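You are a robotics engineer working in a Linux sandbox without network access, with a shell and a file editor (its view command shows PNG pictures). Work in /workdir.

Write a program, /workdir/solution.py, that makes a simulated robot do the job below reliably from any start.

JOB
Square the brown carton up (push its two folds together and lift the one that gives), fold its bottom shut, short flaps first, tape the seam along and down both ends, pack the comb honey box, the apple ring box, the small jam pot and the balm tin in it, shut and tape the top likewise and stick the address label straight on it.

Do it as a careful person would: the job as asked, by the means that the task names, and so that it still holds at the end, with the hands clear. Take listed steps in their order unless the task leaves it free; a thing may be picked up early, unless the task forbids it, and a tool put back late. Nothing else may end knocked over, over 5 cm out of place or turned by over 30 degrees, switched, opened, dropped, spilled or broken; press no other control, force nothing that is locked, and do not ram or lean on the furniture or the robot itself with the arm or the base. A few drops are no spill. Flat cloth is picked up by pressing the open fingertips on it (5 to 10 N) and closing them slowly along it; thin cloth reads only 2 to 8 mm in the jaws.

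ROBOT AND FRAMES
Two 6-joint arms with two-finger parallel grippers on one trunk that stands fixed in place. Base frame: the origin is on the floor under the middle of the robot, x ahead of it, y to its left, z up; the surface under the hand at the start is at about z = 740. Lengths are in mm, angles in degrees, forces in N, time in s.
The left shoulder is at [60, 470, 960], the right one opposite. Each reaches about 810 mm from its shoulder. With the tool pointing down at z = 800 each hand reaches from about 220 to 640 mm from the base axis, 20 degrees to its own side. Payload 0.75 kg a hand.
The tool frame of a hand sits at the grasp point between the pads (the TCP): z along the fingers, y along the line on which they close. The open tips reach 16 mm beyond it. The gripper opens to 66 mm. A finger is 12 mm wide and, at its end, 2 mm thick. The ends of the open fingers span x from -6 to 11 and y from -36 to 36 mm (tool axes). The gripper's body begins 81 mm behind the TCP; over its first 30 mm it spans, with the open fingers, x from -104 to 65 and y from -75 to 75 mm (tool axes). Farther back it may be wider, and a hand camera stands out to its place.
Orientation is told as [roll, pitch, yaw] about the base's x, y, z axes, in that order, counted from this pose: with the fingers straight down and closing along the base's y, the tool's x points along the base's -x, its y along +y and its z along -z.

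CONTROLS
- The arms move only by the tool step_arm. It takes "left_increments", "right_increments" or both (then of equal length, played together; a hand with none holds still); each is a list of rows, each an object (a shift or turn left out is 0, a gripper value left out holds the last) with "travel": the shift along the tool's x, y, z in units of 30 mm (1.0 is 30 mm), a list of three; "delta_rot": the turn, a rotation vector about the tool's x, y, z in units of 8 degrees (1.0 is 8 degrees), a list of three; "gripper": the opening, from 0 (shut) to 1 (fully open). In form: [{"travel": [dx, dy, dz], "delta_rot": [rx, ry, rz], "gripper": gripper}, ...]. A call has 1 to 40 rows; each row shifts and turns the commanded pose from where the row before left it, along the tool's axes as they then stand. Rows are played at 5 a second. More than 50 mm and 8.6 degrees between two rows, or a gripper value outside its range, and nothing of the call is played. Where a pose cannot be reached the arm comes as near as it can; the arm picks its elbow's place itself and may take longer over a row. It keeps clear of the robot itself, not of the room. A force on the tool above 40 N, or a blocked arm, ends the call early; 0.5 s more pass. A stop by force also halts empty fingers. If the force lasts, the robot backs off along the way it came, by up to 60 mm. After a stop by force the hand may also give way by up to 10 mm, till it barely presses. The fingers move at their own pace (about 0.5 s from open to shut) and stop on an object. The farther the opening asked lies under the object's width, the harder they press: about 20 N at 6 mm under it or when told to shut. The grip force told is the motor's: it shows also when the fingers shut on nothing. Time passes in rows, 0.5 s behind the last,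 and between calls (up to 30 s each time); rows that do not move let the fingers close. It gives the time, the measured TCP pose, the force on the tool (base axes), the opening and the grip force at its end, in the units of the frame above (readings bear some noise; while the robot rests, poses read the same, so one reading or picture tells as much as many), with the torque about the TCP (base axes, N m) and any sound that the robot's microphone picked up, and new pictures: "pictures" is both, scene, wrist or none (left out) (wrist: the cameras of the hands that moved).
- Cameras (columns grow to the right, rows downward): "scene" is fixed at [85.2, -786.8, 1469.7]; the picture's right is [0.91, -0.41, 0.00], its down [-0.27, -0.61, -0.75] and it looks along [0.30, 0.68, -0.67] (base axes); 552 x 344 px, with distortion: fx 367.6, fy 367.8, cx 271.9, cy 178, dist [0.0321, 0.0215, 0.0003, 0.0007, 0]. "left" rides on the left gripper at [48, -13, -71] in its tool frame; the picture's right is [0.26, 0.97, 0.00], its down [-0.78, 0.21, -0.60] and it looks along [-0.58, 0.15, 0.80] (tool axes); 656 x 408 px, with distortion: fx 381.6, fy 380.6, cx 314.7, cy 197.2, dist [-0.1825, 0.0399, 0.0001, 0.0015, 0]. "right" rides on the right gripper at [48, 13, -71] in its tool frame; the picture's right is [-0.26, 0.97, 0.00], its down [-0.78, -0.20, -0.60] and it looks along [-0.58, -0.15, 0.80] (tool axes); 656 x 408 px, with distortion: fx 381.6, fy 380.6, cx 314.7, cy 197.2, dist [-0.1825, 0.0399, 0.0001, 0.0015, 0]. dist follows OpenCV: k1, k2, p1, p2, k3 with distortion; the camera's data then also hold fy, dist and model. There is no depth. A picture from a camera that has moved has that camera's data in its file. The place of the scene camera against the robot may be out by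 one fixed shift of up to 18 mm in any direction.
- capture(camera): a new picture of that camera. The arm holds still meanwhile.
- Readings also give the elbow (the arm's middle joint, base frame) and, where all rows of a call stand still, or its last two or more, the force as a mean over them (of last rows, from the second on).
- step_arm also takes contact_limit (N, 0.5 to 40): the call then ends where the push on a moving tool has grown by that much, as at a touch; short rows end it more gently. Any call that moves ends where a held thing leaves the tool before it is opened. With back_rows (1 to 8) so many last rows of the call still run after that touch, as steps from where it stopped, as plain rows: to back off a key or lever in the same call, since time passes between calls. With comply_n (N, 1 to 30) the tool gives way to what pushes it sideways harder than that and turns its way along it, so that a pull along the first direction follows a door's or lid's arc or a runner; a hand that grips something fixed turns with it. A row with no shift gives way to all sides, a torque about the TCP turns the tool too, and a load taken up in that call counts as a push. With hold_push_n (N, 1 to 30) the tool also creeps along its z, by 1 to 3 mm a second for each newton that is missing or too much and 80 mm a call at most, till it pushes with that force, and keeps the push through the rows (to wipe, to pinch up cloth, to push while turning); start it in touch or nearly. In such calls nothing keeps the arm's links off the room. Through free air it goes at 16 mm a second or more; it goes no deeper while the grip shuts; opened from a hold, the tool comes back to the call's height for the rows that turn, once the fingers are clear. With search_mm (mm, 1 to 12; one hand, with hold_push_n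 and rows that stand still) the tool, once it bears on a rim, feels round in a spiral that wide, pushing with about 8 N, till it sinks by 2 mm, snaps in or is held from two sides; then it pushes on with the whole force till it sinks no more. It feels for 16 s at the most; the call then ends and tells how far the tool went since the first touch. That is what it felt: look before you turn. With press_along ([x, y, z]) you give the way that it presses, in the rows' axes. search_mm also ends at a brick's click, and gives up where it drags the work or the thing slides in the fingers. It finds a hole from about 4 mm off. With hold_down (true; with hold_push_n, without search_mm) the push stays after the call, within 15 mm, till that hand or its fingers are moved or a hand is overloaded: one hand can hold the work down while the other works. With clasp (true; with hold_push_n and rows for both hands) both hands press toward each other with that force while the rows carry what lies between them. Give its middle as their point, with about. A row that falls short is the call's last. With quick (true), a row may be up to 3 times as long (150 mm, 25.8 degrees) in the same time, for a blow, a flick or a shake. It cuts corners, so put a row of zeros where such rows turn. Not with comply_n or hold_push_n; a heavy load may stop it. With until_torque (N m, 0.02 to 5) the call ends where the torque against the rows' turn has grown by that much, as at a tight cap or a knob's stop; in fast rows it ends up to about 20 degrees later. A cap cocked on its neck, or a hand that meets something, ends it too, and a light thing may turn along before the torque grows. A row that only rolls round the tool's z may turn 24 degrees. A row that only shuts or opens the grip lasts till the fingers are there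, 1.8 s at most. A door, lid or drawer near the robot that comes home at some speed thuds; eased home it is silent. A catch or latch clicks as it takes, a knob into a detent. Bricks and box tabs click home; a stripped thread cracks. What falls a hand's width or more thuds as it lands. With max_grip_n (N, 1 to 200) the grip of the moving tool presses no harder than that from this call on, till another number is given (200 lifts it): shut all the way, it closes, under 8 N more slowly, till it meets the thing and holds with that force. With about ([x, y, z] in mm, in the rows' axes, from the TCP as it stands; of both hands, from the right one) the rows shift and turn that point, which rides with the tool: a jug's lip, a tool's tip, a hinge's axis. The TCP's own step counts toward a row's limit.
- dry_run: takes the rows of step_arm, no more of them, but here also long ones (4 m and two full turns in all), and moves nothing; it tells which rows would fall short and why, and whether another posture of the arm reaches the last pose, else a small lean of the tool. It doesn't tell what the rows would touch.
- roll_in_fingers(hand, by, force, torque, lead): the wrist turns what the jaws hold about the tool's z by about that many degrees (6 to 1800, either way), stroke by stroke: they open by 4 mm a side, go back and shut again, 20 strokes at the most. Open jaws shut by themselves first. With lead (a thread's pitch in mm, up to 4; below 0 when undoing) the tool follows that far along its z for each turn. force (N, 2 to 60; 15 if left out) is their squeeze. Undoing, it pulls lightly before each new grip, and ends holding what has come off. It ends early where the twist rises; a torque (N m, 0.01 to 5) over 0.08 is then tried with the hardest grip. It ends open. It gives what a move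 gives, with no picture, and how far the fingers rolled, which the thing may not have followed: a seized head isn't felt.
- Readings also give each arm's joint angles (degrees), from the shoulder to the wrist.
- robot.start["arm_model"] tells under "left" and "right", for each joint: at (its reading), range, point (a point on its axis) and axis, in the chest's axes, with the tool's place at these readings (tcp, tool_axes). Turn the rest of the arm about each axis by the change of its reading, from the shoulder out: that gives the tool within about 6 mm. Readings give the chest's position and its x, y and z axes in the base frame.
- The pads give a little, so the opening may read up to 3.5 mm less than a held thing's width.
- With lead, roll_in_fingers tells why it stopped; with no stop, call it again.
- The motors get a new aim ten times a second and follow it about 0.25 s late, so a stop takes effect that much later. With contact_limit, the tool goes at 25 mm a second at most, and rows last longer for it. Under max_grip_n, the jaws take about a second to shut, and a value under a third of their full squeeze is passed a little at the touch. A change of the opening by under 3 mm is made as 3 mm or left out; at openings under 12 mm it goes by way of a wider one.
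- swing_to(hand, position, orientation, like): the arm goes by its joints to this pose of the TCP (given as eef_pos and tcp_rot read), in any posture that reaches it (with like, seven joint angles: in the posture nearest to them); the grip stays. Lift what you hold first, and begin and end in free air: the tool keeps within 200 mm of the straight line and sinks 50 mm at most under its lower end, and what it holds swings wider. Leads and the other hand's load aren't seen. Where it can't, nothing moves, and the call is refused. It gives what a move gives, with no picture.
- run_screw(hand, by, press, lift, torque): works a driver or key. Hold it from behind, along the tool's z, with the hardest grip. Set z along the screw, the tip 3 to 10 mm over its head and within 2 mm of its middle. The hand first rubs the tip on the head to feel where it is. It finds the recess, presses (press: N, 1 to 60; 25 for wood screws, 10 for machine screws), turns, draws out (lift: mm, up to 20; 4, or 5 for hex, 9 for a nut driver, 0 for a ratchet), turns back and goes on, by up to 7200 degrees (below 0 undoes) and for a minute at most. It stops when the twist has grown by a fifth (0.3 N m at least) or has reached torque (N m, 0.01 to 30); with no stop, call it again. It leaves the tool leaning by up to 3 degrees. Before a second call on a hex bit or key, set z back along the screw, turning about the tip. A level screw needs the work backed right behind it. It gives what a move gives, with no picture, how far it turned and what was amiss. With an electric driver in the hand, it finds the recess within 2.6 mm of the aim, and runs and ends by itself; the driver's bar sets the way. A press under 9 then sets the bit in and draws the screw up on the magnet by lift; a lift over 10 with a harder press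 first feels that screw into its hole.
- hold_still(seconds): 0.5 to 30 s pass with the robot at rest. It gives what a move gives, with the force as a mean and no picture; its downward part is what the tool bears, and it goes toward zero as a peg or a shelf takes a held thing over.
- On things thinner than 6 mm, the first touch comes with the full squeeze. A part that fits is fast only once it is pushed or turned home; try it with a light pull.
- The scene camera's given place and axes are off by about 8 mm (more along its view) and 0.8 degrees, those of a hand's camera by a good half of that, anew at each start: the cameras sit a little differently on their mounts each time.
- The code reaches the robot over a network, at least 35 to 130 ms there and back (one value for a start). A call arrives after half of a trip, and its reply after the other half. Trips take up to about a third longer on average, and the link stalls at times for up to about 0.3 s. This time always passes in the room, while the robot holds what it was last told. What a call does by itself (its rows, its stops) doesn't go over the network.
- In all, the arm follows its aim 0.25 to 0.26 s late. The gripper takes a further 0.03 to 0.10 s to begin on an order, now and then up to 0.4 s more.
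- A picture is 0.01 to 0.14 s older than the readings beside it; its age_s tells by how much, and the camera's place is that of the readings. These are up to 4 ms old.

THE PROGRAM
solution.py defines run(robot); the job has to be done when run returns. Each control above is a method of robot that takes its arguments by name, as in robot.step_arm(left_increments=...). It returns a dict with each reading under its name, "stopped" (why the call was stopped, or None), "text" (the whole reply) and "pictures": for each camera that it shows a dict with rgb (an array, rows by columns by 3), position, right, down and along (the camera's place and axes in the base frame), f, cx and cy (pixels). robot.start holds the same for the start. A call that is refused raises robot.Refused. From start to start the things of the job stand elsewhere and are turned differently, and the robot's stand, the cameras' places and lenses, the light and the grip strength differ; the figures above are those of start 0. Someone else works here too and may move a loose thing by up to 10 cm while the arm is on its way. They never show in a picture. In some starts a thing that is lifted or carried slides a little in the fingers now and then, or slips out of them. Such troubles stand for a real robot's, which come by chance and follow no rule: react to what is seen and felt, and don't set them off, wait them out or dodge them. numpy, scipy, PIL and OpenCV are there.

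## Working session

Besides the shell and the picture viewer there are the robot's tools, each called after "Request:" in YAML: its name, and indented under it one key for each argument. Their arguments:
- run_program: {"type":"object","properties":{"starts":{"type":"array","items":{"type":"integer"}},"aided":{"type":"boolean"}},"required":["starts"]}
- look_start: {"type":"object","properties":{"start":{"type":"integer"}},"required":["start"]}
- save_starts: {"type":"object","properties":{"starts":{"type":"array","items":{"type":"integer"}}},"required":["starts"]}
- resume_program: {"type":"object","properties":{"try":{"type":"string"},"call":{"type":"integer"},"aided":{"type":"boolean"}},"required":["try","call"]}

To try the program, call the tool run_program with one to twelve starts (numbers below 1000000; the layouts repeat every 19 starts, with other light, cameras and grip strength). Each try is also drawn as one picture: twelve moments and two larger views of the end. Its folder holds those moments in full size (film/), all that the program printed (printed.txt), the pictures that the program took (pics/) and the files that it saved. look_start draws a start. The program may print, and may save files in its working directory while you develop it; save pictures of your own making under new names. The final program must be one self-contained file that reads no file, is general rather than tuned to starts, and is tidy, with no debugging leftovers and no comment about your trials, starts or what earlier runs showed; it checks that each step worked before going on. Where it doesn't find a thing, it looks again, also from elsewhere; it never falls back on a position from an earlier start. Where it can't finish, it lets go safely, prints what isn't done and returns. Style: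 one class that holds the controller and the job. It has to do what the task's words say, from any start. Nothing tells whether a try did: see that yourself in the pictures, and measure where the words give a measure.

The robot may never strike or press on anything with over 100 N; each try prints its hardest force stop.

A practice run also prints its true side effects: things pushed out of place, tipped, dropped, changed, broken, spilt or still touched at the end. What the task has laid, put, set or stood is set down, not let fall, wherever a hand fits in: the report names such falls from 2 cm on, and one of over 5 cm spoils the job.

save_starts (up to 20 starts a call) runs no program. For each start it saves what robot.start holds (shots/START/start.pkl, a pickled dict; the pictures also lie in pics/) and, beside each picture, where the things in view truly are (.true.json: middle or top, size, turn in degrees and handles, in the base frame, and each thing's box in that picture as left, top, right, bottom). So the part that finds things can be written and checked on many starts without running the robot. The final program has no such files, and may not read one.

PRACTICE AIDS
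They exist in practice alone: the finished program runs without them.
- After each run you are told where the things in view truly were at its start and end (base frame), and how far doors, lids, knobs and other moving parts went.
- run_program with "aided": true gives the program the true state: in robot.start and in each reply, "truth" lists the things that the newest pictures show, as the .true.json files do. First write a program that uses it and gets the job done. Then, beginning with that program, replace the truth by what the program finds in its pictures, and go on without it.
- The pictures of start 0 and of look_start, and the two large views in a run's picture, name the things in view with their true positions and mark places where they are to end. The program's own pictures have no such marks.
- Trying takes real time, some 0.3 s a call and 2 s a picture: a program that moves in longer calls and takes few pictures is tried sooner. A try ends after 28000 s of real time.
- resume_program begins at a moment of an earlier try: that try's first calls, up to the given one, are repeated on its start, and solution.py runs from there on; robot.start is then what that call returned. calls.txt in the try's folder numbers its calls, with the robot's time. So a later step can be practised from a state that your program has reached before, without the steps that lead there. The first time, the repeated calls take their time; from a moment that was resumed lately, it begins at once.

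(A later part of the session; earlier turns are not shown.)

```bash
cd /workdir; cat src/a_head.py src/b_motion.py
```

```text
"""Square a carton up, tape its bottom, pack it, tape its top and label it.

Lengths are in mm and angles in degrees. Poses are true poses in the base frame: the errors of the joint
readings and of the camera mounts are measured on the flat carton first and taken out from then on.
"""
import copy
import itertools
import re
from types import SimpleNamespace

import cv2
import numpy as np
from scipy.spatial.transform import Rotation

HANDS = ('left', 'right')
X, Y, Z = np.eye(3)
TABLE = 740.
OPEN = 66.
WORK_PLACE, WORK_YAW = (375., -203.), -69.
LYING_PLACES, LYING_YAW = ((405., -213.), (405., -240.), (380., -250.), (425., -240.)), -80.
LENGTH, WIDTH, FLAP, CARD = 240., 170., 85., 4.
SPRUNG, SHUT = (52, 88, 52, 88), (90, 90, 90, 90)
LEFT_SKEWS, RIGHT_SKEWS = (-12, -17, -7, -22, -27, 7, 12, 17, 22), (0, 6, -6, 12, -12, 18, -18)
JOINT_RANGE = np.array([[-175, 175], [-104, 70], [2, 178], [-175, 175], [-105, 126], [-175, 175]])
SURVEY = {
    'left': [(39, 21, 55, 11, 113, 28), (40, 10, 89, 18, 94, 23), (23, 47, 66, 79, 89, 50), (35, -7, 129, 95, 52, 33),
             (71, 18, 94, -15, 22, 146), (69, 22, 78, -18, 66, -21), (48, 15, 94, 5, 30, -105), (29, 33, 78, 45, 59, -151),
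             (43, 19, 68, 37, 85, 87), (23, 22, 63, 34, 79, 83), (9, 11, 77, 29, 82, 82), (16, -12, 104, 32, 88, 82)],
    'right': [(24, 7, 76, 13, 113, 12), (-5, 3, 92, -11, 105, -19), (-50, 8, 128, 55, 96, 49), (13, 24, 88, 33, 80, 124),
              (40, -3, 106, 2, 91, 9), (-2, 26, 86, 25, 103, -68), (27, 2, 111, 5, 55, -143), (-42, -12, 138, 32, 73, -136),
              (-46, -6, 97, 22, 108, 44), (-38, 22, 60, 26, 112, 44), (-10, 18, 66, 27, 113, 41), (16, 31, 39, 16, 107, 32)]}
REST = {'left': (45, -5, 90, 0, 80, 0), 'right': (20, -12, 92, 0, 85, 0)}
JOINT_WEIGHT = np.array([1, 1, .8, .4, .5, .25])
GRIPPER_BALLS = [(0, -54, -94, 25), (0, 54, -94, 25), (0, 0, -105, 34), (40, 0, -95, 28), (-80, 0, -106, 29),
                 (-42, 0, -118, 26), (0, 0, -150, 38), (0, 0, -200, 42)]
TOOL_DOWN = np.diag([-1., 1., -1.])
TOOL_IN_WRIST = np.array([[0, 0, 1.], [0, 1, 0], [-1, 0, 0]])
GOODS = {'comb honey box': (85, 56, 30), 'apple ring box': (88, 52, 36), 'small jam pot': (48, 48, 39), 'balm tin': (54, 54, 26)}
LABEL, LABEL_TOP = (114., 76.), 815.
COLOURS = {
    'white': lambda tone: ramp(np.abs(tone.warm + .01), .11, .06) * ramp(np.abs(tone.green), .06, .03) * ramp(tone.light, 140, 180),
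    'grey': lambda tone: ramp(np.abs(tone.warm + .04), .13, .08) * ramp(tone.light, 165, 130),
    'tinted': lambda tone: 1 - COLOURS['white'](tone),
    'yellow': lambda tone: ramp(tone.warm, .04, .12) * ramp(tone.green, .02, .045),
    'green': lambda tone: ramp(tone.green, .04, .09) * ramp(tone.warm, .2, .12),
    'blue': lambda tone: ramp(tone.warm, -.16, -.24),
    'red': lambda tone: ramp(tone.green, -.06, -.14),
    'orange': lambda tone: ramp(tone.warm, .3, .4) * ramp(tone.green, -.1, -.05),
    'table': lambda tone: ramp(tone.warm, -.04, -.09) * ramp(tone.warm, -.28, -.22) * ramp(np.abs(tone.green), .06, .03)}
NEAR_AREA, FAR_AREA = ((480, -200), (300, 680)), ((660, -200), (180, 400))
PATTERNS = {
    'comb honey box': ([(30, 'white', (0, 0, 26, 17), None), (30, 'yellow', (0, 0, 42.5, 28), (0, 0, 27, 18)),
                        (30, 'table', (0, 0, 58, 44), (0, 0, 43, 29))], (0, 180), NEAR_AREA),
    'apple ring box': ([(36, 'white', (0, 0, 29, 17), None), (36, 'green', (0, 0, 44, 26), (0, 0, 30, 18)),
                        (36, 'table', (0, 0, 60, 42), (0, 0, 45, 27))], (0, 180), NEAR_AREA),
    'small jam pot': ([(39, 'white', (0, 0, 19, 12), None), (39, 'yellow', (0, 0, 24, 24, 24), (0, 0, 19, 13)),
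                       (39, 'table', (0, 0, 40, 40, 40), (0, 0, 25, 25, 25))], (0, 180), NEAR_AREA),
    'balm tin': ([(26, 'white', (0, 0, 20, 13), None), (26, 'blue', (0, 0, 27, 27, 27), (0, 0, 21, 14)),
                  (26, 'table', (0, 0, 43, 43, 43), (0, 0, 28, 28, 28))], (0, 180), NEAR_AREA),
    'tape gun': ([(58, 'red', (37, 10, 37, 37, 37), None), (54, 'orange', (37, 10, 55, 55, 55), (37, 10, 39, 39, 39)),
                  (44, 'red', (-92, -17, 61, 13), None), (40, 'table', (-102, -17, 66, 30), (-92, -17, 62, 14))], (-180, 180), NEAR_AREA),
    'label feeder': ([(75, 'white', (0, 0, 57, 38), None), (75, 'grey', (26, 0, 52, 56), (0, 0, 58, 39)),
                      (75, 'tinted', (0, 0, 65, 46), (0, 0, 57, 38))], (-88, 90), NEAR_AREA),
    'leaflet': ([(12, 'white', (16, 0, 16, 205), None), (12, 'table', (-16, 0, 16, 205), None),
                 (12, 'table', (5, 0, 20, 245), (5, 0, 21, 213))], (-56, 60), FAR_AREA)}
ROLLER, PRESS_SWAY = np.array([141.5, -50.5, 0]), -8.
GUN_BALLS = [(38, 33, 0, 38), (14, 12, 0, 38), (62, 12, 0, 38), (38, -18, 0, 38), (92, -22, 0, 35), (120, -38, 0, 32), (141, -50, 0, 28),
             (-70, -17, 0, 20), (-105, -17, 0, 20), (-140, -17, 0, 20)]
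GUN_TAPE = [np.array([(x + radius * np.cos(angle), y + radius * np.sin(angle), z) for x, y, radius in discs
                      for angle in np.arange(16) * np.pi / 8 for z in (-24, 24)])
            for discs in ([(38, 10, 53.5)], [(86, 28, 1), (141.5, -50.5, 12.5)])]
GUN_GRIP = np.array([-51.5, -17, -5]), TOOL_DOWN @ Rotation.from_euler('y', -36, degrees=True).as_matrix()


def vec(*values):
    return np.array(values, float)


def unit(v):
    return np.asarray(v, float) / np.linalg.norm(v)


def cos(degrees):
    return np.cos(np.radians(degrees))


def sin(degrees):
    return np.sin(np.radians(degrees))


def turn(axis, degrees):
    """Rotation matrix about a unit axis."""
    return cv2.Rodrigues(np.asarray(axis, float) * np.radians(degrees))[0]


def turn_vector(rotation):
    return np.degrees(Rotation.from_matrix(rotation).as_rotvec())


def frame(z, x=None, y=None):
    """Axes with the given z and an x or y as near to the given one as can be."""
    z = unit(z)
    y = unit(np.cross(z, np.cross(y, z) if x is None else x))
    return np.column_stack([np.cross(y, z), y, z])


def wrap(degrees, period=360.):
    return (degrees + period / 2) % period - period / 2


def shoulder(hand):
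    return vec(60, 470 if hand == 'left' else -470, 960)


def elbow(hand, q):
    return shoulder(hand) + turn(Z, q[0] * (-1 if hand == 'left' else 1)) @ turn(Y, q[1]) @ vec(59.5, 0, 300)


def forward(hand, q):
    """Tool position and axes for six joint angles."""
    side = -1 if hand == 'left' else 1
    lower = turn(Z, side * q[0]) @ turn(Y, q[1] + q[2] - 90)
    wrist = lower @ turn(X, side * q[3]) @ turn(Y, q[4]) @ turn(X, side * q[5])
    return elbow(hand, q) + 300 * lower[:, 0] + 200 * wrist[:, 0], wrist @ TOOL_IN_WRIST


def inverse(hand, position, axes, like=None):
    """Joint angles for a tool pose, in the posture nearest to like; None beyond reach."""
    side = -1 if hand == 'left' else 1
    wrist = position - 200 * axes[:, 2] - shoulder(hand)
    out, span, upper = np.hypot(*wrist[:2]), np.linalg.norm(wrist), np.hypot(59.5, 300)
    if span > upper + 299:
        return None
    heading = np.degrees(np.arctan2(wrist[1], wrist[0]))
    lean = np.arctan2(out, wrist[2]) - np.arccos((upper ** 2 + span ** 2 - 300 ** 2) / (2 * upper * span))
    dip = np.degrees(np.arctan2(upper * np.cos(lean) - wrist[2], out - upper * np.sin(lean)))
    lift = np.degrees(lean - np.arctan2(59.5, 300))
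    m = (turn(Z, heading) @ turn(Y, dip)).T @ axes @ TOOL_IN_WRIST.T
    roll, bend, spin = np.degrees([np.arctan2(m[1, 0], -m[2, 0]), np.arccos(np.clip(m[0, 0], -1, 1)),
                                   np.arctan2(m[0, 1], m[0, 2])])
    arm = side * heading, lift, dip + 90 - lift
    postures = [vec(*arm, side * roll, bend, side * spin),
                vec(*arm, wrap(side * roll + 180), -bend, wrap(side * spin + 180))]
    return postures[0] if like is None else min(postures, key=lambda q: np.abs(q - like).sum())


def joint_margin(q):
    return -np.inf if q is None else np.minimum(q - JOINT_RANGE[:, 0], JOINT_RANGE[:, 1] - q).min()


def ramp(value, none, full):
    """From 0 to 1 as the value goes from none to full."""
    return np.clip((value - none) / (full - none), 0, 1)


def beyond(points, x, y, half_length, half_width, rounding=0.):
    """How far points lie outside a flat box with round corners; below zero inside it."""
    over = np.abs(points - (x, y)) - (half_length - rounding, half_width - rounding)
    return np.linalg.norm(np.maximum(over, 0), axis=-1) + np.minimum(over.max(axis=-1), 0) - rounding


def block(xs, ys, zs):
    """The corners of a box."""
    return np.array([(x, y, z) for x in xs for y in ys for z in zs], float)


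def blend(first, second, share):
    """Axes that lie part of the way between two others."""
    return first @ turn(turn_vector(first.T @ second), share)


def pointing(heading, pitch, roll=0.):
    """Tool axes that point along a heading and dip by pitch; without roll the jaws lie level and the camera hangs below."""
    return turn(Z, heading) @ turn(Y, pitch) @ TOOL_IN_WRIST @ turn(Z, roll)


def ski(point, normal, heading, opening, overlap):
    """The pose that lays the fingers' flat side on a point, facing against normal, with the ends overlap past it."""
    along = turn(Z, heading) @ X
    axes = frame(along - Z * (along @ normal) / normal[2], x=-normal) @ turn(Y, 11.5)
    return tip(point, axes, opening, (8 + .2 * overlap, 0, 17 - overlap))


def tip(point, axes, opening=None, at=(3, 0, 17)):
    """The pose that puts a spot of the tool, by default the fingers' ends, at a point."""
    return point - axes @ vec(*at), axes, opening


class CartonJob:
    """The controller of both arms and the job that they do."""

    def __init__(self, robot):
        self.robot = robot
        self.reading = dict(robot.start)
        self.offset = {hand: np.zeros(6) for hand in HANDS}
        self.mount_error = {name: np.zeros(6) for name in HANDS + ('scene',)}
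        self.balance = {name: np.ones(3) for name in self.mount_error}
        self.stand = self.boxes([block((-300, 150), (-620, 620), (700, 805)), block((-160, -40), (-60, 60), (800, 1800))])
        self.load = {hand: [] for hand in HANDS}
        self.sounds = []
        self.mount, self.things, self.places = {}, {}, {}
        self.carton = self.table = self.gun_home = self.label_grip = self.in_hand = self.style = self.rehearsal = None
        self.aim, self.goal, self.drift, self.trim = {}, {}, {}, {}
        for hand in HANDS:
            self.restart_aim(hand)
            position, axes = self.read_pose(hand)
            picture = robot.start['pictures'][hand]
            self.mount[hand] = axes.T @ (picture['position'] - position), axes.T @ self.picture_axes(picture)

    # ---------------------------------------------------------------- moving the arms

    def read_pose(self, hand):
        axes = Rotation.from_euler('xyz', self.reading[hand + '_tcp_rot'], degrees=True).as_matrix() @ TOOL_DOWN
        return vec(*self.reading[hand + '_eef_pos']), axes

    def read_joints(self, hand):
        rounded = vec(*self.reading[hand + '_joint angles'])[[0, 1, 3, 4, 5, 6]]
        fine = inverse(hand, *self.read_pose(hand), rounded)
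        return rounded if fine is None or np.abs(fine - rounded).max() > .2 else (fine + rounded) / 2

    def pose(self, hand):
        """Where the tool truly is."""
        return forward(hand, self.read_joints(hand) + self.offset[hand])

    def goal_pose(self, hand):
        return forward(hand, self.goal[hand] + self.offset[hand])

    def force(self, hand):
        return vec(*self.reading[hand + '_ft_force'])

    def opening(self, hand):
        return self.reading[hand + '_grip_width']

    def restart_aim(self, hand):
        """The robot's commanded pose is the measured one, as it is after a stop."""
        self.aim[hand] = self.read_pose(hand)
        self.goal[hand] = self.read_joints(hand)
        self.drift[hand] = np.zeros(6)
        self.trim[hand] = np.zeros(6)

    def anchor(self, hand):
        """Tell the arm to stay where it is."""
        self.restart_aim(hand)
        self.command(hand, *forward(hand, self.goal[hand] + self.lead(hand, self.goal[hand], 0)))

    def command(self, hand, position, axes):
        """Give an arm its commanded pose as an absolute one, so that it is known again after a stop."""
        angles = Rotation.from_matrix(axes @ TOOL_DOWN).as_euler('xyz', degrees=True)
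        try:
            self.reading.update(self.robot.swing_to(hand=hand, position=position.tolist(), orientation=angles.tolist(),
                                                    like=self.reading[hand + '_joint angles']))
            self.aim[hand] = position, axes
        except self.robot.Refused:
            self.restart_aim(hand)

    def lead(self, hand, q, drift):
        """How far the command has to be ahead of the joints to make up for their sag and friction."""
        position, axes = forward(hand, q)
        reach = np.hypot(*(position - 130 * axes[:, 2] - shoulder(hand))[:2])
        ahead = vec(.17, .2 + .0019 * reach, .42, .28, .26, .25) * drift - vec(0, .0026 * reach, .55, -.1, -.1, 0)
        if hand == 'right' and self.in_hand:
            weight = (30 * X - self.in_hand[0]) @ self.in_hand[1]
            heights = [(p + r @ weight)[2] for p, r in (forward(hand, q + nudge) for nudge in np.eye(6))]
            ahead += vec(0, .06, .05, .27, .2, .2) * (heights - (position + axes @ weight)[2])
        return ahead

    def play(self, tracks, pictures='none', **options):
        """Play rows of (joint goal, opening) for one or both hands, leading sag and friction. True if not stopped."""
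        if self.rehearsal:
            return self.rehearse_rows(tracks)
        aims = {hand: [] for hand in tracks}
        for hand, track in tracks.items():
            goal, drift, trim = self.goal[hand], self.drift[hand], self.trim[hand]
            for q, opening in track:
                drift = np.clip(drift + (q - goal) / .25, -1, 1)
                trim = trim * np.exp(-np.abs(q - goal).max() / 25)
                goal = q
                aims[hand].append((*forward(hand, q + trim + self.lead(hand, q, drift)), opening, (goal, drift, trim)))
        rows = []
        last = {hand: self.aim[hand] for hand in tracks}
        for step in zip(*aims.values()):
            step = dict(zip(aims, step))
            shift = {hand: step[hand][0] - last[hand][0] for hand in step}
            swing = {hand: turn_vector(last[hand][1].T @ step[hand][1]) for hand in step}
            parts = int(max(max(np.linalg.norm(shift[hand]) / 49, np.linalg.norm(swing[hand]) / 8.5) for hand in step)) + 1
            for _ in range(parts):
                rows.append({})
                for hand, (_, _, opening, state) in step.items():
                    position, axes = last[hand]
                    row = {'travel': (axes.T @ shift[hand] / parts / 30).tolist(), 'delta_rot': (swing[hand] / parts / 8).tolist()}
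                    if opening is not None:
                        row['gripper'] = float(opening / OPEN)
                    last[hand] = position + shift[hand] / parts, axes @ turn(swing[hand], 1 / parts)
                    rows[-1][hand] = row, last[hand], state
        while rows:
            increments = {hand + '_increments': [row[hand][0] for row in rows[:40]] for hand in tracks}
            reply = self.robot.step_arm(pictures='none' if rows[40:] else pictures, **increments, **options)
            self.reading.update(reply)
            self.sounds += re.findall('rip|snap', reply.get('heard') or '')
            slipped = re.search(r'row (\d+).*held thing', self.reading['stopped'] or '')
            if not slipped and (self.reading['stopped'] or 'out of reach' in self.reading['text']):
                for hand in HANDS if self.reading['stopped'] else tracks:
                    self.anchor(hand)
                return False
            played = max(1, min(int(slipped[1]) if slipped else 40, len(rows)))
            for hand in tracks:
                _, self.aim[hand], (self.goal[hand], self.drift[hand], self.trim[hand]) = rows[played - 1][hand]
            for hand in HANDS if slipped else ():
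                self.command(hand, *self.aim[hand])
            rows = rows[played:]
        return True

    def eased(self, hand, track, rest):
        """A track that slows down before its end and then rests."""
        before, (last, opening) = track[-2][0] if len(track) > 1 else self.goal[hand], track[-1]
        return track[:-1] + [(before + share * (last - before), opening) for share in (.6, .88)] + track[-1:] * (1 + rest)

    def move(self, left=None, right=None, speed=150., spin=36., rest=0, **options):
        """Move in straight lines through waypoints (position, axes[, opening]); both hands keep in step."""
        ways = {hand: way if isinstance(way, list) else [way] for hand, way in zip(HANDS, (left, right)) if way is not None}
        tracks = {hand: [] for hand in ways}
        here = {hand: self.goal_pose(hand) for hand in ways}
        for index in range(max(map(len, ways.values()))):
            legs = {}
            for hand, way in ways.items():
                position, axes, opening = (*way[min(index, len(way) - 1)], None)[:3]
                position = here[hand][0] if position is None else position
                axes = here[hand][1] if axes is None else axes
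                legs[hand] = position - here[hand][0], turn_vector(here[hand][1].T @ axes), opening
            count = int(5 * max(max(np.linalg.norm(shift) / speed, np.linalg.norm(swing) / spin)
                                for shift, swing, _ in legs.values()) - 1e-6) + 1
            for hand, (shift, swing, opening) in legs.items():
                position, axes = here[hand]
                for share in np.arange(1, count + 1) / count:
                    here[hand] = position + share * shift, axes @ turn(swing, share)
                    before = (tracks[hand][-1][0] if tracks[hand] else self.goal[hand]) + self.offset[hand]
                    q = inverse(hand, *here[hand], before)
                    if joint_margin(q) < 0 or np.abs(q - before).max() > 70:
                        raise RuntimeError(f'the {hand} arm cannot reach {here[hand][0].round()}')
                    tracks[hand].append((q - self.offset[hand], opening))
        return self.play({hand: self.eased(hand, track, rest) for hand, track in tracks.items()}, **options)

    def move_both(self, pairs, **options):
        return self.move(*map(list, zip(*pairs)), **options)

    def shift(self, hand, by, opening=None, **options):
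        return self.move(**{hand: (self.goal_pose(hand)[0] + by, None, opening)}, **options)

    def grip(self, hand, opening, **options):
        return self.play({hand: [(self.goal[hand], opening)] * 5}, **options)

    def move_joints(self, left=None, right=None, opening=None, rest=0, speed=220., **options):
        """Move by the joints through lists of true joint angles."""
        ways = {hand: np.atleast_2d(way) - self.offset[hand] for hand, way in zip(HANDS, (left, right)) if way is not None}
        tracks = {hand: [] for hand in ways}
        here = {hand: self.goal[hand] for hand in ways}
        for index in range(max(map(len, ways.values()))):
            legs = {hand: way[min(index, len(way) - 1)] - here[hand] for hand, way in ways.items()}
            count = 1
            for hand, leg in legs.items():
                poses = [forward(hand, here[hand] + leg * share) for share in np.linspace(0, 1, 11)]
                for (p0, r0), (p1, r1) in zip(poses, poses[1:]):
                    count = max(count, int(50 * np.linalg.norm(p1 - p0) / speed) + 1,
                                int(50 * np.linalg.norm(turn_vector(r0.T @ r1)) / 40) + 1, int(np.abs(leg).max() / 14) + 1)
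            for hand, leg in legs.items():
                tracks[hand] += [(here[hand] + leg * share, opening) for share in np.arange(1, count + 1) / count]
                here[hand] = here[hand] + leg
        return self.play({hand: self.eased(hand, track, rest) for hand, track in tracks.items()}, **options)

    def feel_down(self, *hands):
        """Lower the finger ends in small steps till they rest on something. Gives the height at which each hand feels it."""
        def height(hand):
            position, axes = self.goal_pose(hand) if self.rehearsal else self.pose(hand)
            return (position + block((-2, 8), vec(-1, 1) * (self.opening(hand) / 2 + 2), [17]) @ axes.T)[:, 2].min()

        if self.rehearsal:
            return [height(hand) - 9 for hand in hands]
        lags, going = dict.fromkeys(hands, 0.), hands
        for _ in range(12):
            before = {hand: height(hand) for hand in going}
            if going:
                self.move(**{hand: (self.goal_pose(hand)[0] - 2.5 * Z, None) for hand in going}, rest=1)
            lags = {hand: lags[hand] + 2.5 - (before[hand] - height(hand)) for hand in going}
            going = [hand for hand in going if lags[hand] < 3 or before[hand] - height(hand) > 1.2]
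        return [height(hand) for hand in hands]

    def settle(self, *hands, tolerance=1.5):
        """Trim the commands till the tools rest within tolerance of their goals."""
        for _ in range(3):
            off = [hand for hand in hands if np.linalg.norm(self.pose(hand)[0] - self.goal_pose(hand)[0]) > tolerance]
            if not off or self.rehearsal:
                return
            for hand in off:
                error = self.goal[hand] - self.read_joints(hand)
                error[np.abs(error) < vec(.08, .08, .1, .3, .3, .6)] = 0
                sliding = self.drift[hand] * np.sign(error) > .9
                self.trim[hand] = self.trim[hand] + .8 * error * sliding
                self.drift[hand] = np.where(error == 0, self.drift[hand], np.sign(error))
            self.play({hand: [(self.goal[hand], None)] * 3 for hand in off})
```

```bash
cd /workdir; cat src/c_camera.py src/d_fit.py
```

```text
    # ---------------------------------------------------------------- cameras

    @staticmethod
    def picture_axes(picture):
        u, _, vt = np.linalg.svd(np.column_stack([picture['right'], picture['down'], picture['along']]))
        return u @ vt

    def look(self, *names):
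        """New shots from the named cameras, with the arms at rest."""
        hands = [name for name in names if name in HANDS]
        if hands:
            self.play({hand: [(self.goal[hand], None)] for hand in hands}, pictures='both' if 'scene' in names else 'wrist')
        else:
            self.reading.update(self.robot.capture(camera='scene'))
        return [self.shot(name) for name in names]

    def shot(self, name):
        """The newest picture of a camera, with what is needed to place it."""
        return self.develop(name, self.reading['pictures'][name], {hand: self.read_joints(hand) for hand in HANDS},
                            {hand: self.opening(hand) for hand in HANDS})

    def develop(self, name, picture, joints, openings):
        """Take the lens distortion out of a picture."""
        height, width = picture['rgb'].shape[:2]
        size = (width, height) if name == 'scene' else (width + 100, height + 60)
        shot = SimpleNamespace(name=name, joints=joints, openings=openings, focal=picture['f'], middle=vec(*size) / 2,
                               given=(vec(*picture['position']), self.picture_axes(picture)))
        lens = np.array([[picture['f'], 0, picture['cx']], [0, picture['fy'], picture['cy']], [0, 0, 1]])
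        pinhole = np.array([[shot.focal, 0, shot.middle[0]], [0, shot.focal, shot.middle[1]], [0, 0, 1]])
        columns, rows = cv2.initUndistortRectifyMap(lens, vec(*picture['dist']), None, pinhole, size, cv2.CV_32FC1)
        shot.inside = (columns > 1) & (columns < width - 2) & (rows > 1) & (rows < height - 2)
        shot.raw = cv2.GaussianBlur(cv2.remap(picture['rgb'].astype(np.uint8), columns, rows, cv2.INTER_LINEAR), (0, 0), .6)
        shot.seen = self.unhidden(self.place(shot))
        return shot

    def tones(self, shot, pixels=None):
        """How light, warm and green a shot is, all over or at some pixels, without the camera's colour cast."""
        rgb = shot.raw if pixels is None else self.sample(shot.raw, pixels)
        red, green, blue = cv2.split(rgb * self.balance[shot.name].astype(np.float32))
        return SimpleNamespace(light=(red + green + blue) / 3, redness=red - blue, warm=(red - blue) / (red + blue + 20),
                               green=(2 * green - red - blue) / (2 * green + red + blue + 40))

    def balance_colours(self, shots):
        """Set a camera's gains so that the table, the bluest large area before the robot, always has the same hue."""
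        grid = np.stack(np.meshgrid(np.arange(260, 560, 6.), np.arange(-550, 300, 6.), [TABLE]), axis=-1)[:, :, 0]
        colours = np.vstack([self.sample(shot.raw, self.project(shot, grid))[self.sample(shot.seen, self.project(shot, grid)) > .99]
                             for shot in shots])
        colours = colours[(colours.mean(axis=1) > 50) & (colours.max(axis=1) < 250)]
        if len(colours) > 300:
            colours = colours[np.argsort(colours[:, 0] / colours[:, 2])]
            table = np.median(colours[len(colours) // 20:len(colours) // 3], axis=0)
            self.balance[shots[0].name] = np.clip(vec(.87, 1, 1.14) * table[1] / table, .85, 1.15)

    def place(self, shot):
        """Give a shot its camera's true place."""
        error = self.mount_error[shot.name]
        if shot.name == 'scene':
            shot.eye, shot.axes = shot.given[0] + error[:3], turn(error[3:], 1) @ shot.given[1]
        else:
            position, axes = forward(shot.name, shot.joints[shot.name] + self.offset[shot.name])
            shot.eye = position + axes @ (self.mount[shot.name][0] + error[:3])
            shot.axes = axes @ turn(error[3:], 1) @ self.mount[shot.name][1]
        return shot

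    @staticmethod
    def project(shot, points):
        local = (points - shot.eye) @ shot.axes
        return shot.middle + shot.focal * local[..., :2] / np.maximum(local[..., 2:], 5)

    @staticmethod
    def on_plane(shot, pixels, point, normal=Z):
        """Where the rays through these pixels meet a plane."""
        flat = (np.asarray(pixels, float) - shot.middle) / shot.focal
        rays = np.concatenate([flat, np.ones_like(flat[..., :1])], axis=-1) @ shot.axes.T
        return shot.eye + rays * ((point - shot.eye) @ normal / (rays @ normal))[..., None]

    @staticmethod
    def sample(image, pixels):
        pixels = pixels.astype(np.float32)
        return cv2.remap(image.astype(np.float32), pixels[..., 0], pixels[..., 1], cv2.INTER_LINEAR)

    def outline(self, shot, solids):
        """The pixels that convex solids cover."""
        mask = np.zeros(shot.inside.shape, np.uint8)
        for solid in solids:
            depth = (solid - shot.eye) @ shot.axes[:, 2] - 12
            front, behind = solid[depth > 0], solid[depth <= 0]
            if len(front):
                share = depth[depth > 0, None] / (depth[depth > 0, None] - depth[None, depth <= 0])
                cut = (front[:, None] + share[..., None] * (behind[None] - front[:, None])).reshape(-1, 3)
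                pixels = self.project(shot, np.vstack([front, cut]))
                cv2.fillConvexPoly(mask, cv2.convexHull(np.round(pixels * 4).astype(np.int32)), 1, shift=2)
        return mask

    # ---------------------------------------------------------------- fitting shapes to pictures

    def hand_solids(self, hand, joints, opening):
        """The two fingers and the body of a gripper."""
        position, axes = forward(hand, joints + self.offset[hand])
        finger = np.vstack([block((-3, 8), (0, 2), [18.5]), block((-26, 21), (0, 30), [-45]), block((-26, 21), (0, 30), [-66])])
        solids = [(finger + Y * opening / 2) * (1, side, 1) for side in (-1, 1)]
        solids += [block((-27, 27), (-76, 76), (-66, -100)), block((-104, 65), (-32, 32), (-70, -140)), block((-32, 32), (-32, 32), (-100, -240))]
        return [position + solid @ axes.T for solid in solids]

    def link_solids(self, hand, joints):
        """The upper arm and the forearm."""
        q = joints + self.offset[hand]
        position, axes = forward(hand, q)
        ends = shoulder(hand), elbow(hand, q), position - 200 * axes[:, 2]
        return [a + block((-34, 34), (-34, 34), (-30, np.linalg.norm(b - a) + 30)) @ frame(b - a, x=vec(1, .1, .01)).T for a, b in zip(ends, ends[1:])]

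    def unhidden(self, shot, margin=9):
        """The pixels of a shot that no arm covers."""
        solids = []
        for hand in HANDS:
            parts = self.hand_solids(hand, shot.joints[hand], shot.openings[hand])
            solids += parts[:2] if hand == shot.name else parts + self.link_solids(hand, shot.joints[hand])
        hidden = self.outline(shot, solids)
        return shot.inside & (cv2.distanceTransform(1 - hidden, cv2.DIST_L2, 3) > (3 if shot.name == 'scene' else margin))

    def rim_samples(self, shot, solids, spacing):
        """Spots along the joint outline of convex solids, as pairs of corners, shares between them and outward normals."""
        covered = self.outline(shot, solids)
        spots, base = [], 0
        for solid in solids:
            pixels = self.project(shot, solid)
            depth = (solid - shot.eye) @ shot.axes[:, 2]
            ring = cv2.convexHull(pixels.astype(np.float32), returnPoints=False).ravel()
            for a, b in zip(ring, np.roll(ring, -1)):
                along = pixels[b] - pixels[a]
                length = np.linalg.norm(along)
                if length > 2 and min(depth[a], depth[b]) > 20:
                    count = int(min(length, 600) / spacing) + 1
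                    spots += [(base + a, base + b, (i + .5) / count, along[1] / length, -along[0] / length) for i in range(count)]
            base += len(solid)
        spots = np.array(spots).reshape(-1, 5)
        if not len(spots):
            return spots
        outside = self.spot_pixels(shot, np.vstack(solids), spots) + 3.5 * spots[:, 3:]
        return spots[(self.sample(1 - covered, outside[None])[0] > .9)]

    def spot_pixels(self, shot, corners, spots):
        first, second = corners[spots[:, 0].astype(int)], corners[spots[:, 1].astype(int)]
        return self.project(shot, first + spots[:, 2:3] * (second - first))

    def match_rim(self, shot, solids, paint, reach, spacing=9.):
        """Find, along the normals of the outline, where the painted region truly ends."""
        inner, outer, contrast = paint
        spots = self.rim_samples(shot, solids, spacing)
        if not len(spots):
            return spots, np.zeros((0, 2)), 0
        pixels = self.spot_pixels(shot, np.vstack(solids), spots)
        steps = np.arange(-reach - 4, reach + 4.1, .5)
        line = pixels[:, None] + steps[:, None] * spots[:, None, 3:]
        inner, outer, contrast, seen = (self.sample(image, line) for image in (inner, outer, contrast, shot.seen))

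        def shifted(rows, by):
            return rows[:, 8 + by:rows.shape[1] - 8 + by]

        strength = np.abs(shifted(contrast, -2) - shifted(contrast, 2))
        fits = (shifted(inner, -7) > .5) & (shifted(outer, 7) > .5) & (np.minimum(shifted(seen, -8), shifted(seen, 8)) > .99)
        best = np.argmax(strength * fits * np.exp(-.5 * (steps[8:-8] / reach) ** 2), axis=1)
        index = np.arange(len(spots))
        best = np.clip(best, 1, strength.shape[1] - 2)
        before, peak, after = (strength[index, best + k] for k in (-1, 0, 1))
        found = steps[8:-8][best] + .5 * np.clip(.5 * (before - after) / np.minimum(before - 2 * peak + after, -1e-6), -1, 1)
        good = fits[index, best] & (peak > 6)
        return spots[good], (pixels + found[:, None] * spots[:, 3:])[good], int((seen[:, len(steps) // 2] > .99).sum())

    def fit(self, shots, build, start, spread, paint, reaches=(20, 10, 5, 3), spacing=9.):
        """Adjust the numbers of a shape till its outline lies on the edges in the shots.

        build turns the numbers into solids; spread tells how far each may stray from start. Gives the numbers,
        the count of outline spots that agree and the count of those in view.
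        """
        numbers, start, spread = np.array(start, float), np.array(start, float), np.array(spread, float)
        paints = [paint(shot) for shot in shots]
        agree = in_view = 0
        for reach in reaches:
            solids = build(numbers)
            matches = [self.match_rim(shot, solids, colours, reach, spacing) for shot, colours in zip(shots, paints)]
            in_view = sum(count for _, _, count in matches)

            def misses(values):
                corners = np.vstack(build(values))
                return np.concatenate([((self.spot_pixels(shot, corners, spots) - pixels) * spots[:, 3:]).sum(axis=1)
                                       for shot, (spots, pixels, _) in zip(shots, matches)])

            miss = misses(numbers)
            slopes = np.column_stack([(misses(numbers + .01 * nudge) - miss) / .01 for nudge in np.eye(len(numbers))])
            step = np.zeros(len(numbers))
            for scale in (reach / 2, reach / 3, reach / 5, reach / 6, reach / 6):
                weight = 1 / (1 + ((miss + slopes @ step) / max(scale, .7)) ** 2) / max(2, reach / 2) ** 2
                step = -np.linalg.solve(slopes.T @ (slopes * weight[:, None]) + np.diag(spread ** -2),
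                                        slopes.T @ (weight * miss) + (numbers - start) / spread ** 2)
            numbers += step
            agree = int((np.abs(miss + slopes @ step) < 2).sum())
        build(numbers)
        return numbers, agree, in_view

    # ---------------------------------------------------------------- the carton's shape

    @staticmethod
    def carton_solids(middle, axes, square, flaps):
        """Walls and flaps. The carton's x runs left to right, y bottom to top, z from its front wall to its back wall.

        flaps holds the bottom's and the top's angles in the order front, right, back, left.
        """
        side = WIDTH * vec(cos(square), 0, sin(square))
        left, right = -(LENGTH * X + side) / 2, (LENGTH * X - side) / 2
        ring = [left, right, right + side, left + side, left]
        solids = []
        for wall, (a, b) in enumerate(zip(ring, ring[1:])):
            half, along = np.linalg.norm(b - a) / 2, unit(b - a)
            out = vec(along[2], 0, -along[0])
            height = 47. if wall % 2 else 51.
            centre = (a + b + CARD * out) / 2
            solids.append(centre + block((-half, half), (-height, height), (-CARD / 2, CARD / 2)) @ [along, Y, out])
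            for end, angle in zip((-Y, Y), np.radians(flaps[:, wall])):
                away, face = end * np.cos(angle) - out * np.sin(angle), out * np.cos(angle) + end * np.sin(angle)
                solids.append(centre + height * end + block((3 - half, half - 3), (0, FLAP), (-CARD / 2, CARD / 2)) @ [along, away, face])
        return [middle + solid @ axes.T for solid in solids]

    def card_on_table(self, shot):
        tone = self.tones(shot)
        return (tone.warm > .11) & (tone.warm < .55), tone.warm < -.07, tone.redness

    def card_on_anything(self, shot):
        tone = self.tones(shot)
        return (tone.warm > .11) & (tone.warm < .55), tone.warm < .07, tone.redness

    def find_flat_carton(self, shots):
        """A rough place and turn of the flat carton: where the most card and the least table fall inside its outline."""
        xs, ys = np.arange(0, 900, 6.), np.arange(-800, 500, 6.)
        grid = np.stack(np.meshgrid(xs, ys, [TABLE + 10], indexing='ij'), axis=-1)[:, :, 0]
        votes, weights = 0., 0.
        for shot in shots:
            card, table, _ = self.card_on_table(shot)
            pixels = self.project(shot, grid)
            nearness = (400 / np.linalg.norm(grid - shot.eye, axis=2)) ** 2 * ((grid - shot.eye) @ shot.axes[:, 2] > 50)
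            votes = votes + nearness * self.sample((card * 1. - table) * shot.seen, pixels)
            weights = weights + nearness * self.sample((card | table) * shot.seen, pixels)
        votes = (votes / (weights + .3)).astype(np.float32)
        cells = np.stack(np.meshgrid(*[np.arange(-50, 51) * 6.] * 2, indexing='ij'), axis=-1)
        best = -np.inf, None
        for yaw in range(-170, -9, 3):
            out = beyond(cells @ turn(Z, yaw)[:2, :2], 0, 0, (LENGTH + WIDTH) / 2, 135)
            score = cv2.filter2D(votes, -1, ((out < 0) - .7 * ((out >= 0) & (out < 35))).astype(np.float32), borderType=cv2.BORDER_CONSTANT)
            i, j = np.unravel_index(score.argmax(), score.shape)
            if score[i, j] > best[0]:
                best = score[i, j], vec(*(vec(xs[i], ys[j]) - turn(Z, yaw)[:2, 0] * WIDTH / 2), yaw)
        return best[1]

    def fit_mount(self, shots):
        """Place a hand camera on its gripper by the outline of the open fingers, which is the same in all its shots."""
        hand, fingers = shots[0].name, SimpleNamespace(**vars(shots[0]))
        fingers.light = np.sort([shot.raw.max(axis=2) for shot in shots], axis=0)[-2]
        rows, columns = np.indices(fingers.light.shape)
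        fingers.seen = fingers.inside & (rows < 330) & (np.abs(columns - fingers.middle[0]) < 255)
        tip = np.vstack([block((-2, 7.9), (0, 1.8), [17]), block((-17.7, 16.9), (4.2, 20.5), [-27])]) + Y * OPEN / 2

        def build(error):
            fingers.eye, fingers.axes = self.mount[hand][0] + error[:3], turn(error[3:], 1) @ self.mount[hand][1]
            return [tip, tip * (1, -1, 1)]

        error, agree, in_view = self.fit([fingers], build, np.zeros(6), [5] * 3 + [.3] * 3,
                                         lambda shot: (shot.light < 125, shot.light > 135, shot.light), (45, 30, 18, 12, 8, 5, 3), 3.)
        return (error, [.8] * 3 + [.4] * 3) if agree > .6 * in_view else (np.zeros(6), [4.] * 3 + [.4] * 3)

    def calibrate(self, shots):
        """Fit the joint offsets and camera mounts together with the flat carton. Gives its place, or None."""
        def build(numbers):
            for index, hand in enumerate(HANDS):
                self.offset[hand], self.mount_error[hand] = numbers[3 + 12 * index:][:12].reshape(2, 6).copy()
            self.mount_error['scene'] = numbers[27:].copy()
            for shot in shots:
                self.place(shot)
            return self.carton_solids(**vars(self.lying(*numbers[:3], 2)))

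        start, spread = [], [100, 100, 20]
        for name in self.balance:
            own = [shot for shot in shots if shot.name == name]
            self.balance_colours(own)
            if name in HANDS:
                self.mount_error[name], doubt = self.fit_mount(own)
                start += [0] * 6 + list(self.mount_error[name])
                spread += [2.] * 6 + doubt
        for shot in shots:
            shot.seen = self.unhidden(self.place(shot))
        start = np.r_[self.find_flat_carton(shots), start, np.zeros(6)]
        numbers, agree, in_view = self.fit(shots, build, start, spread + [12.] * 3 + [.8] * 3, self.card_on_table,
                                           (60, 45, 30, 20, 12, 8, 5, 3, 3))
        return numbers[:3] if agree > 400 and agree > .5 * in_view else None
```

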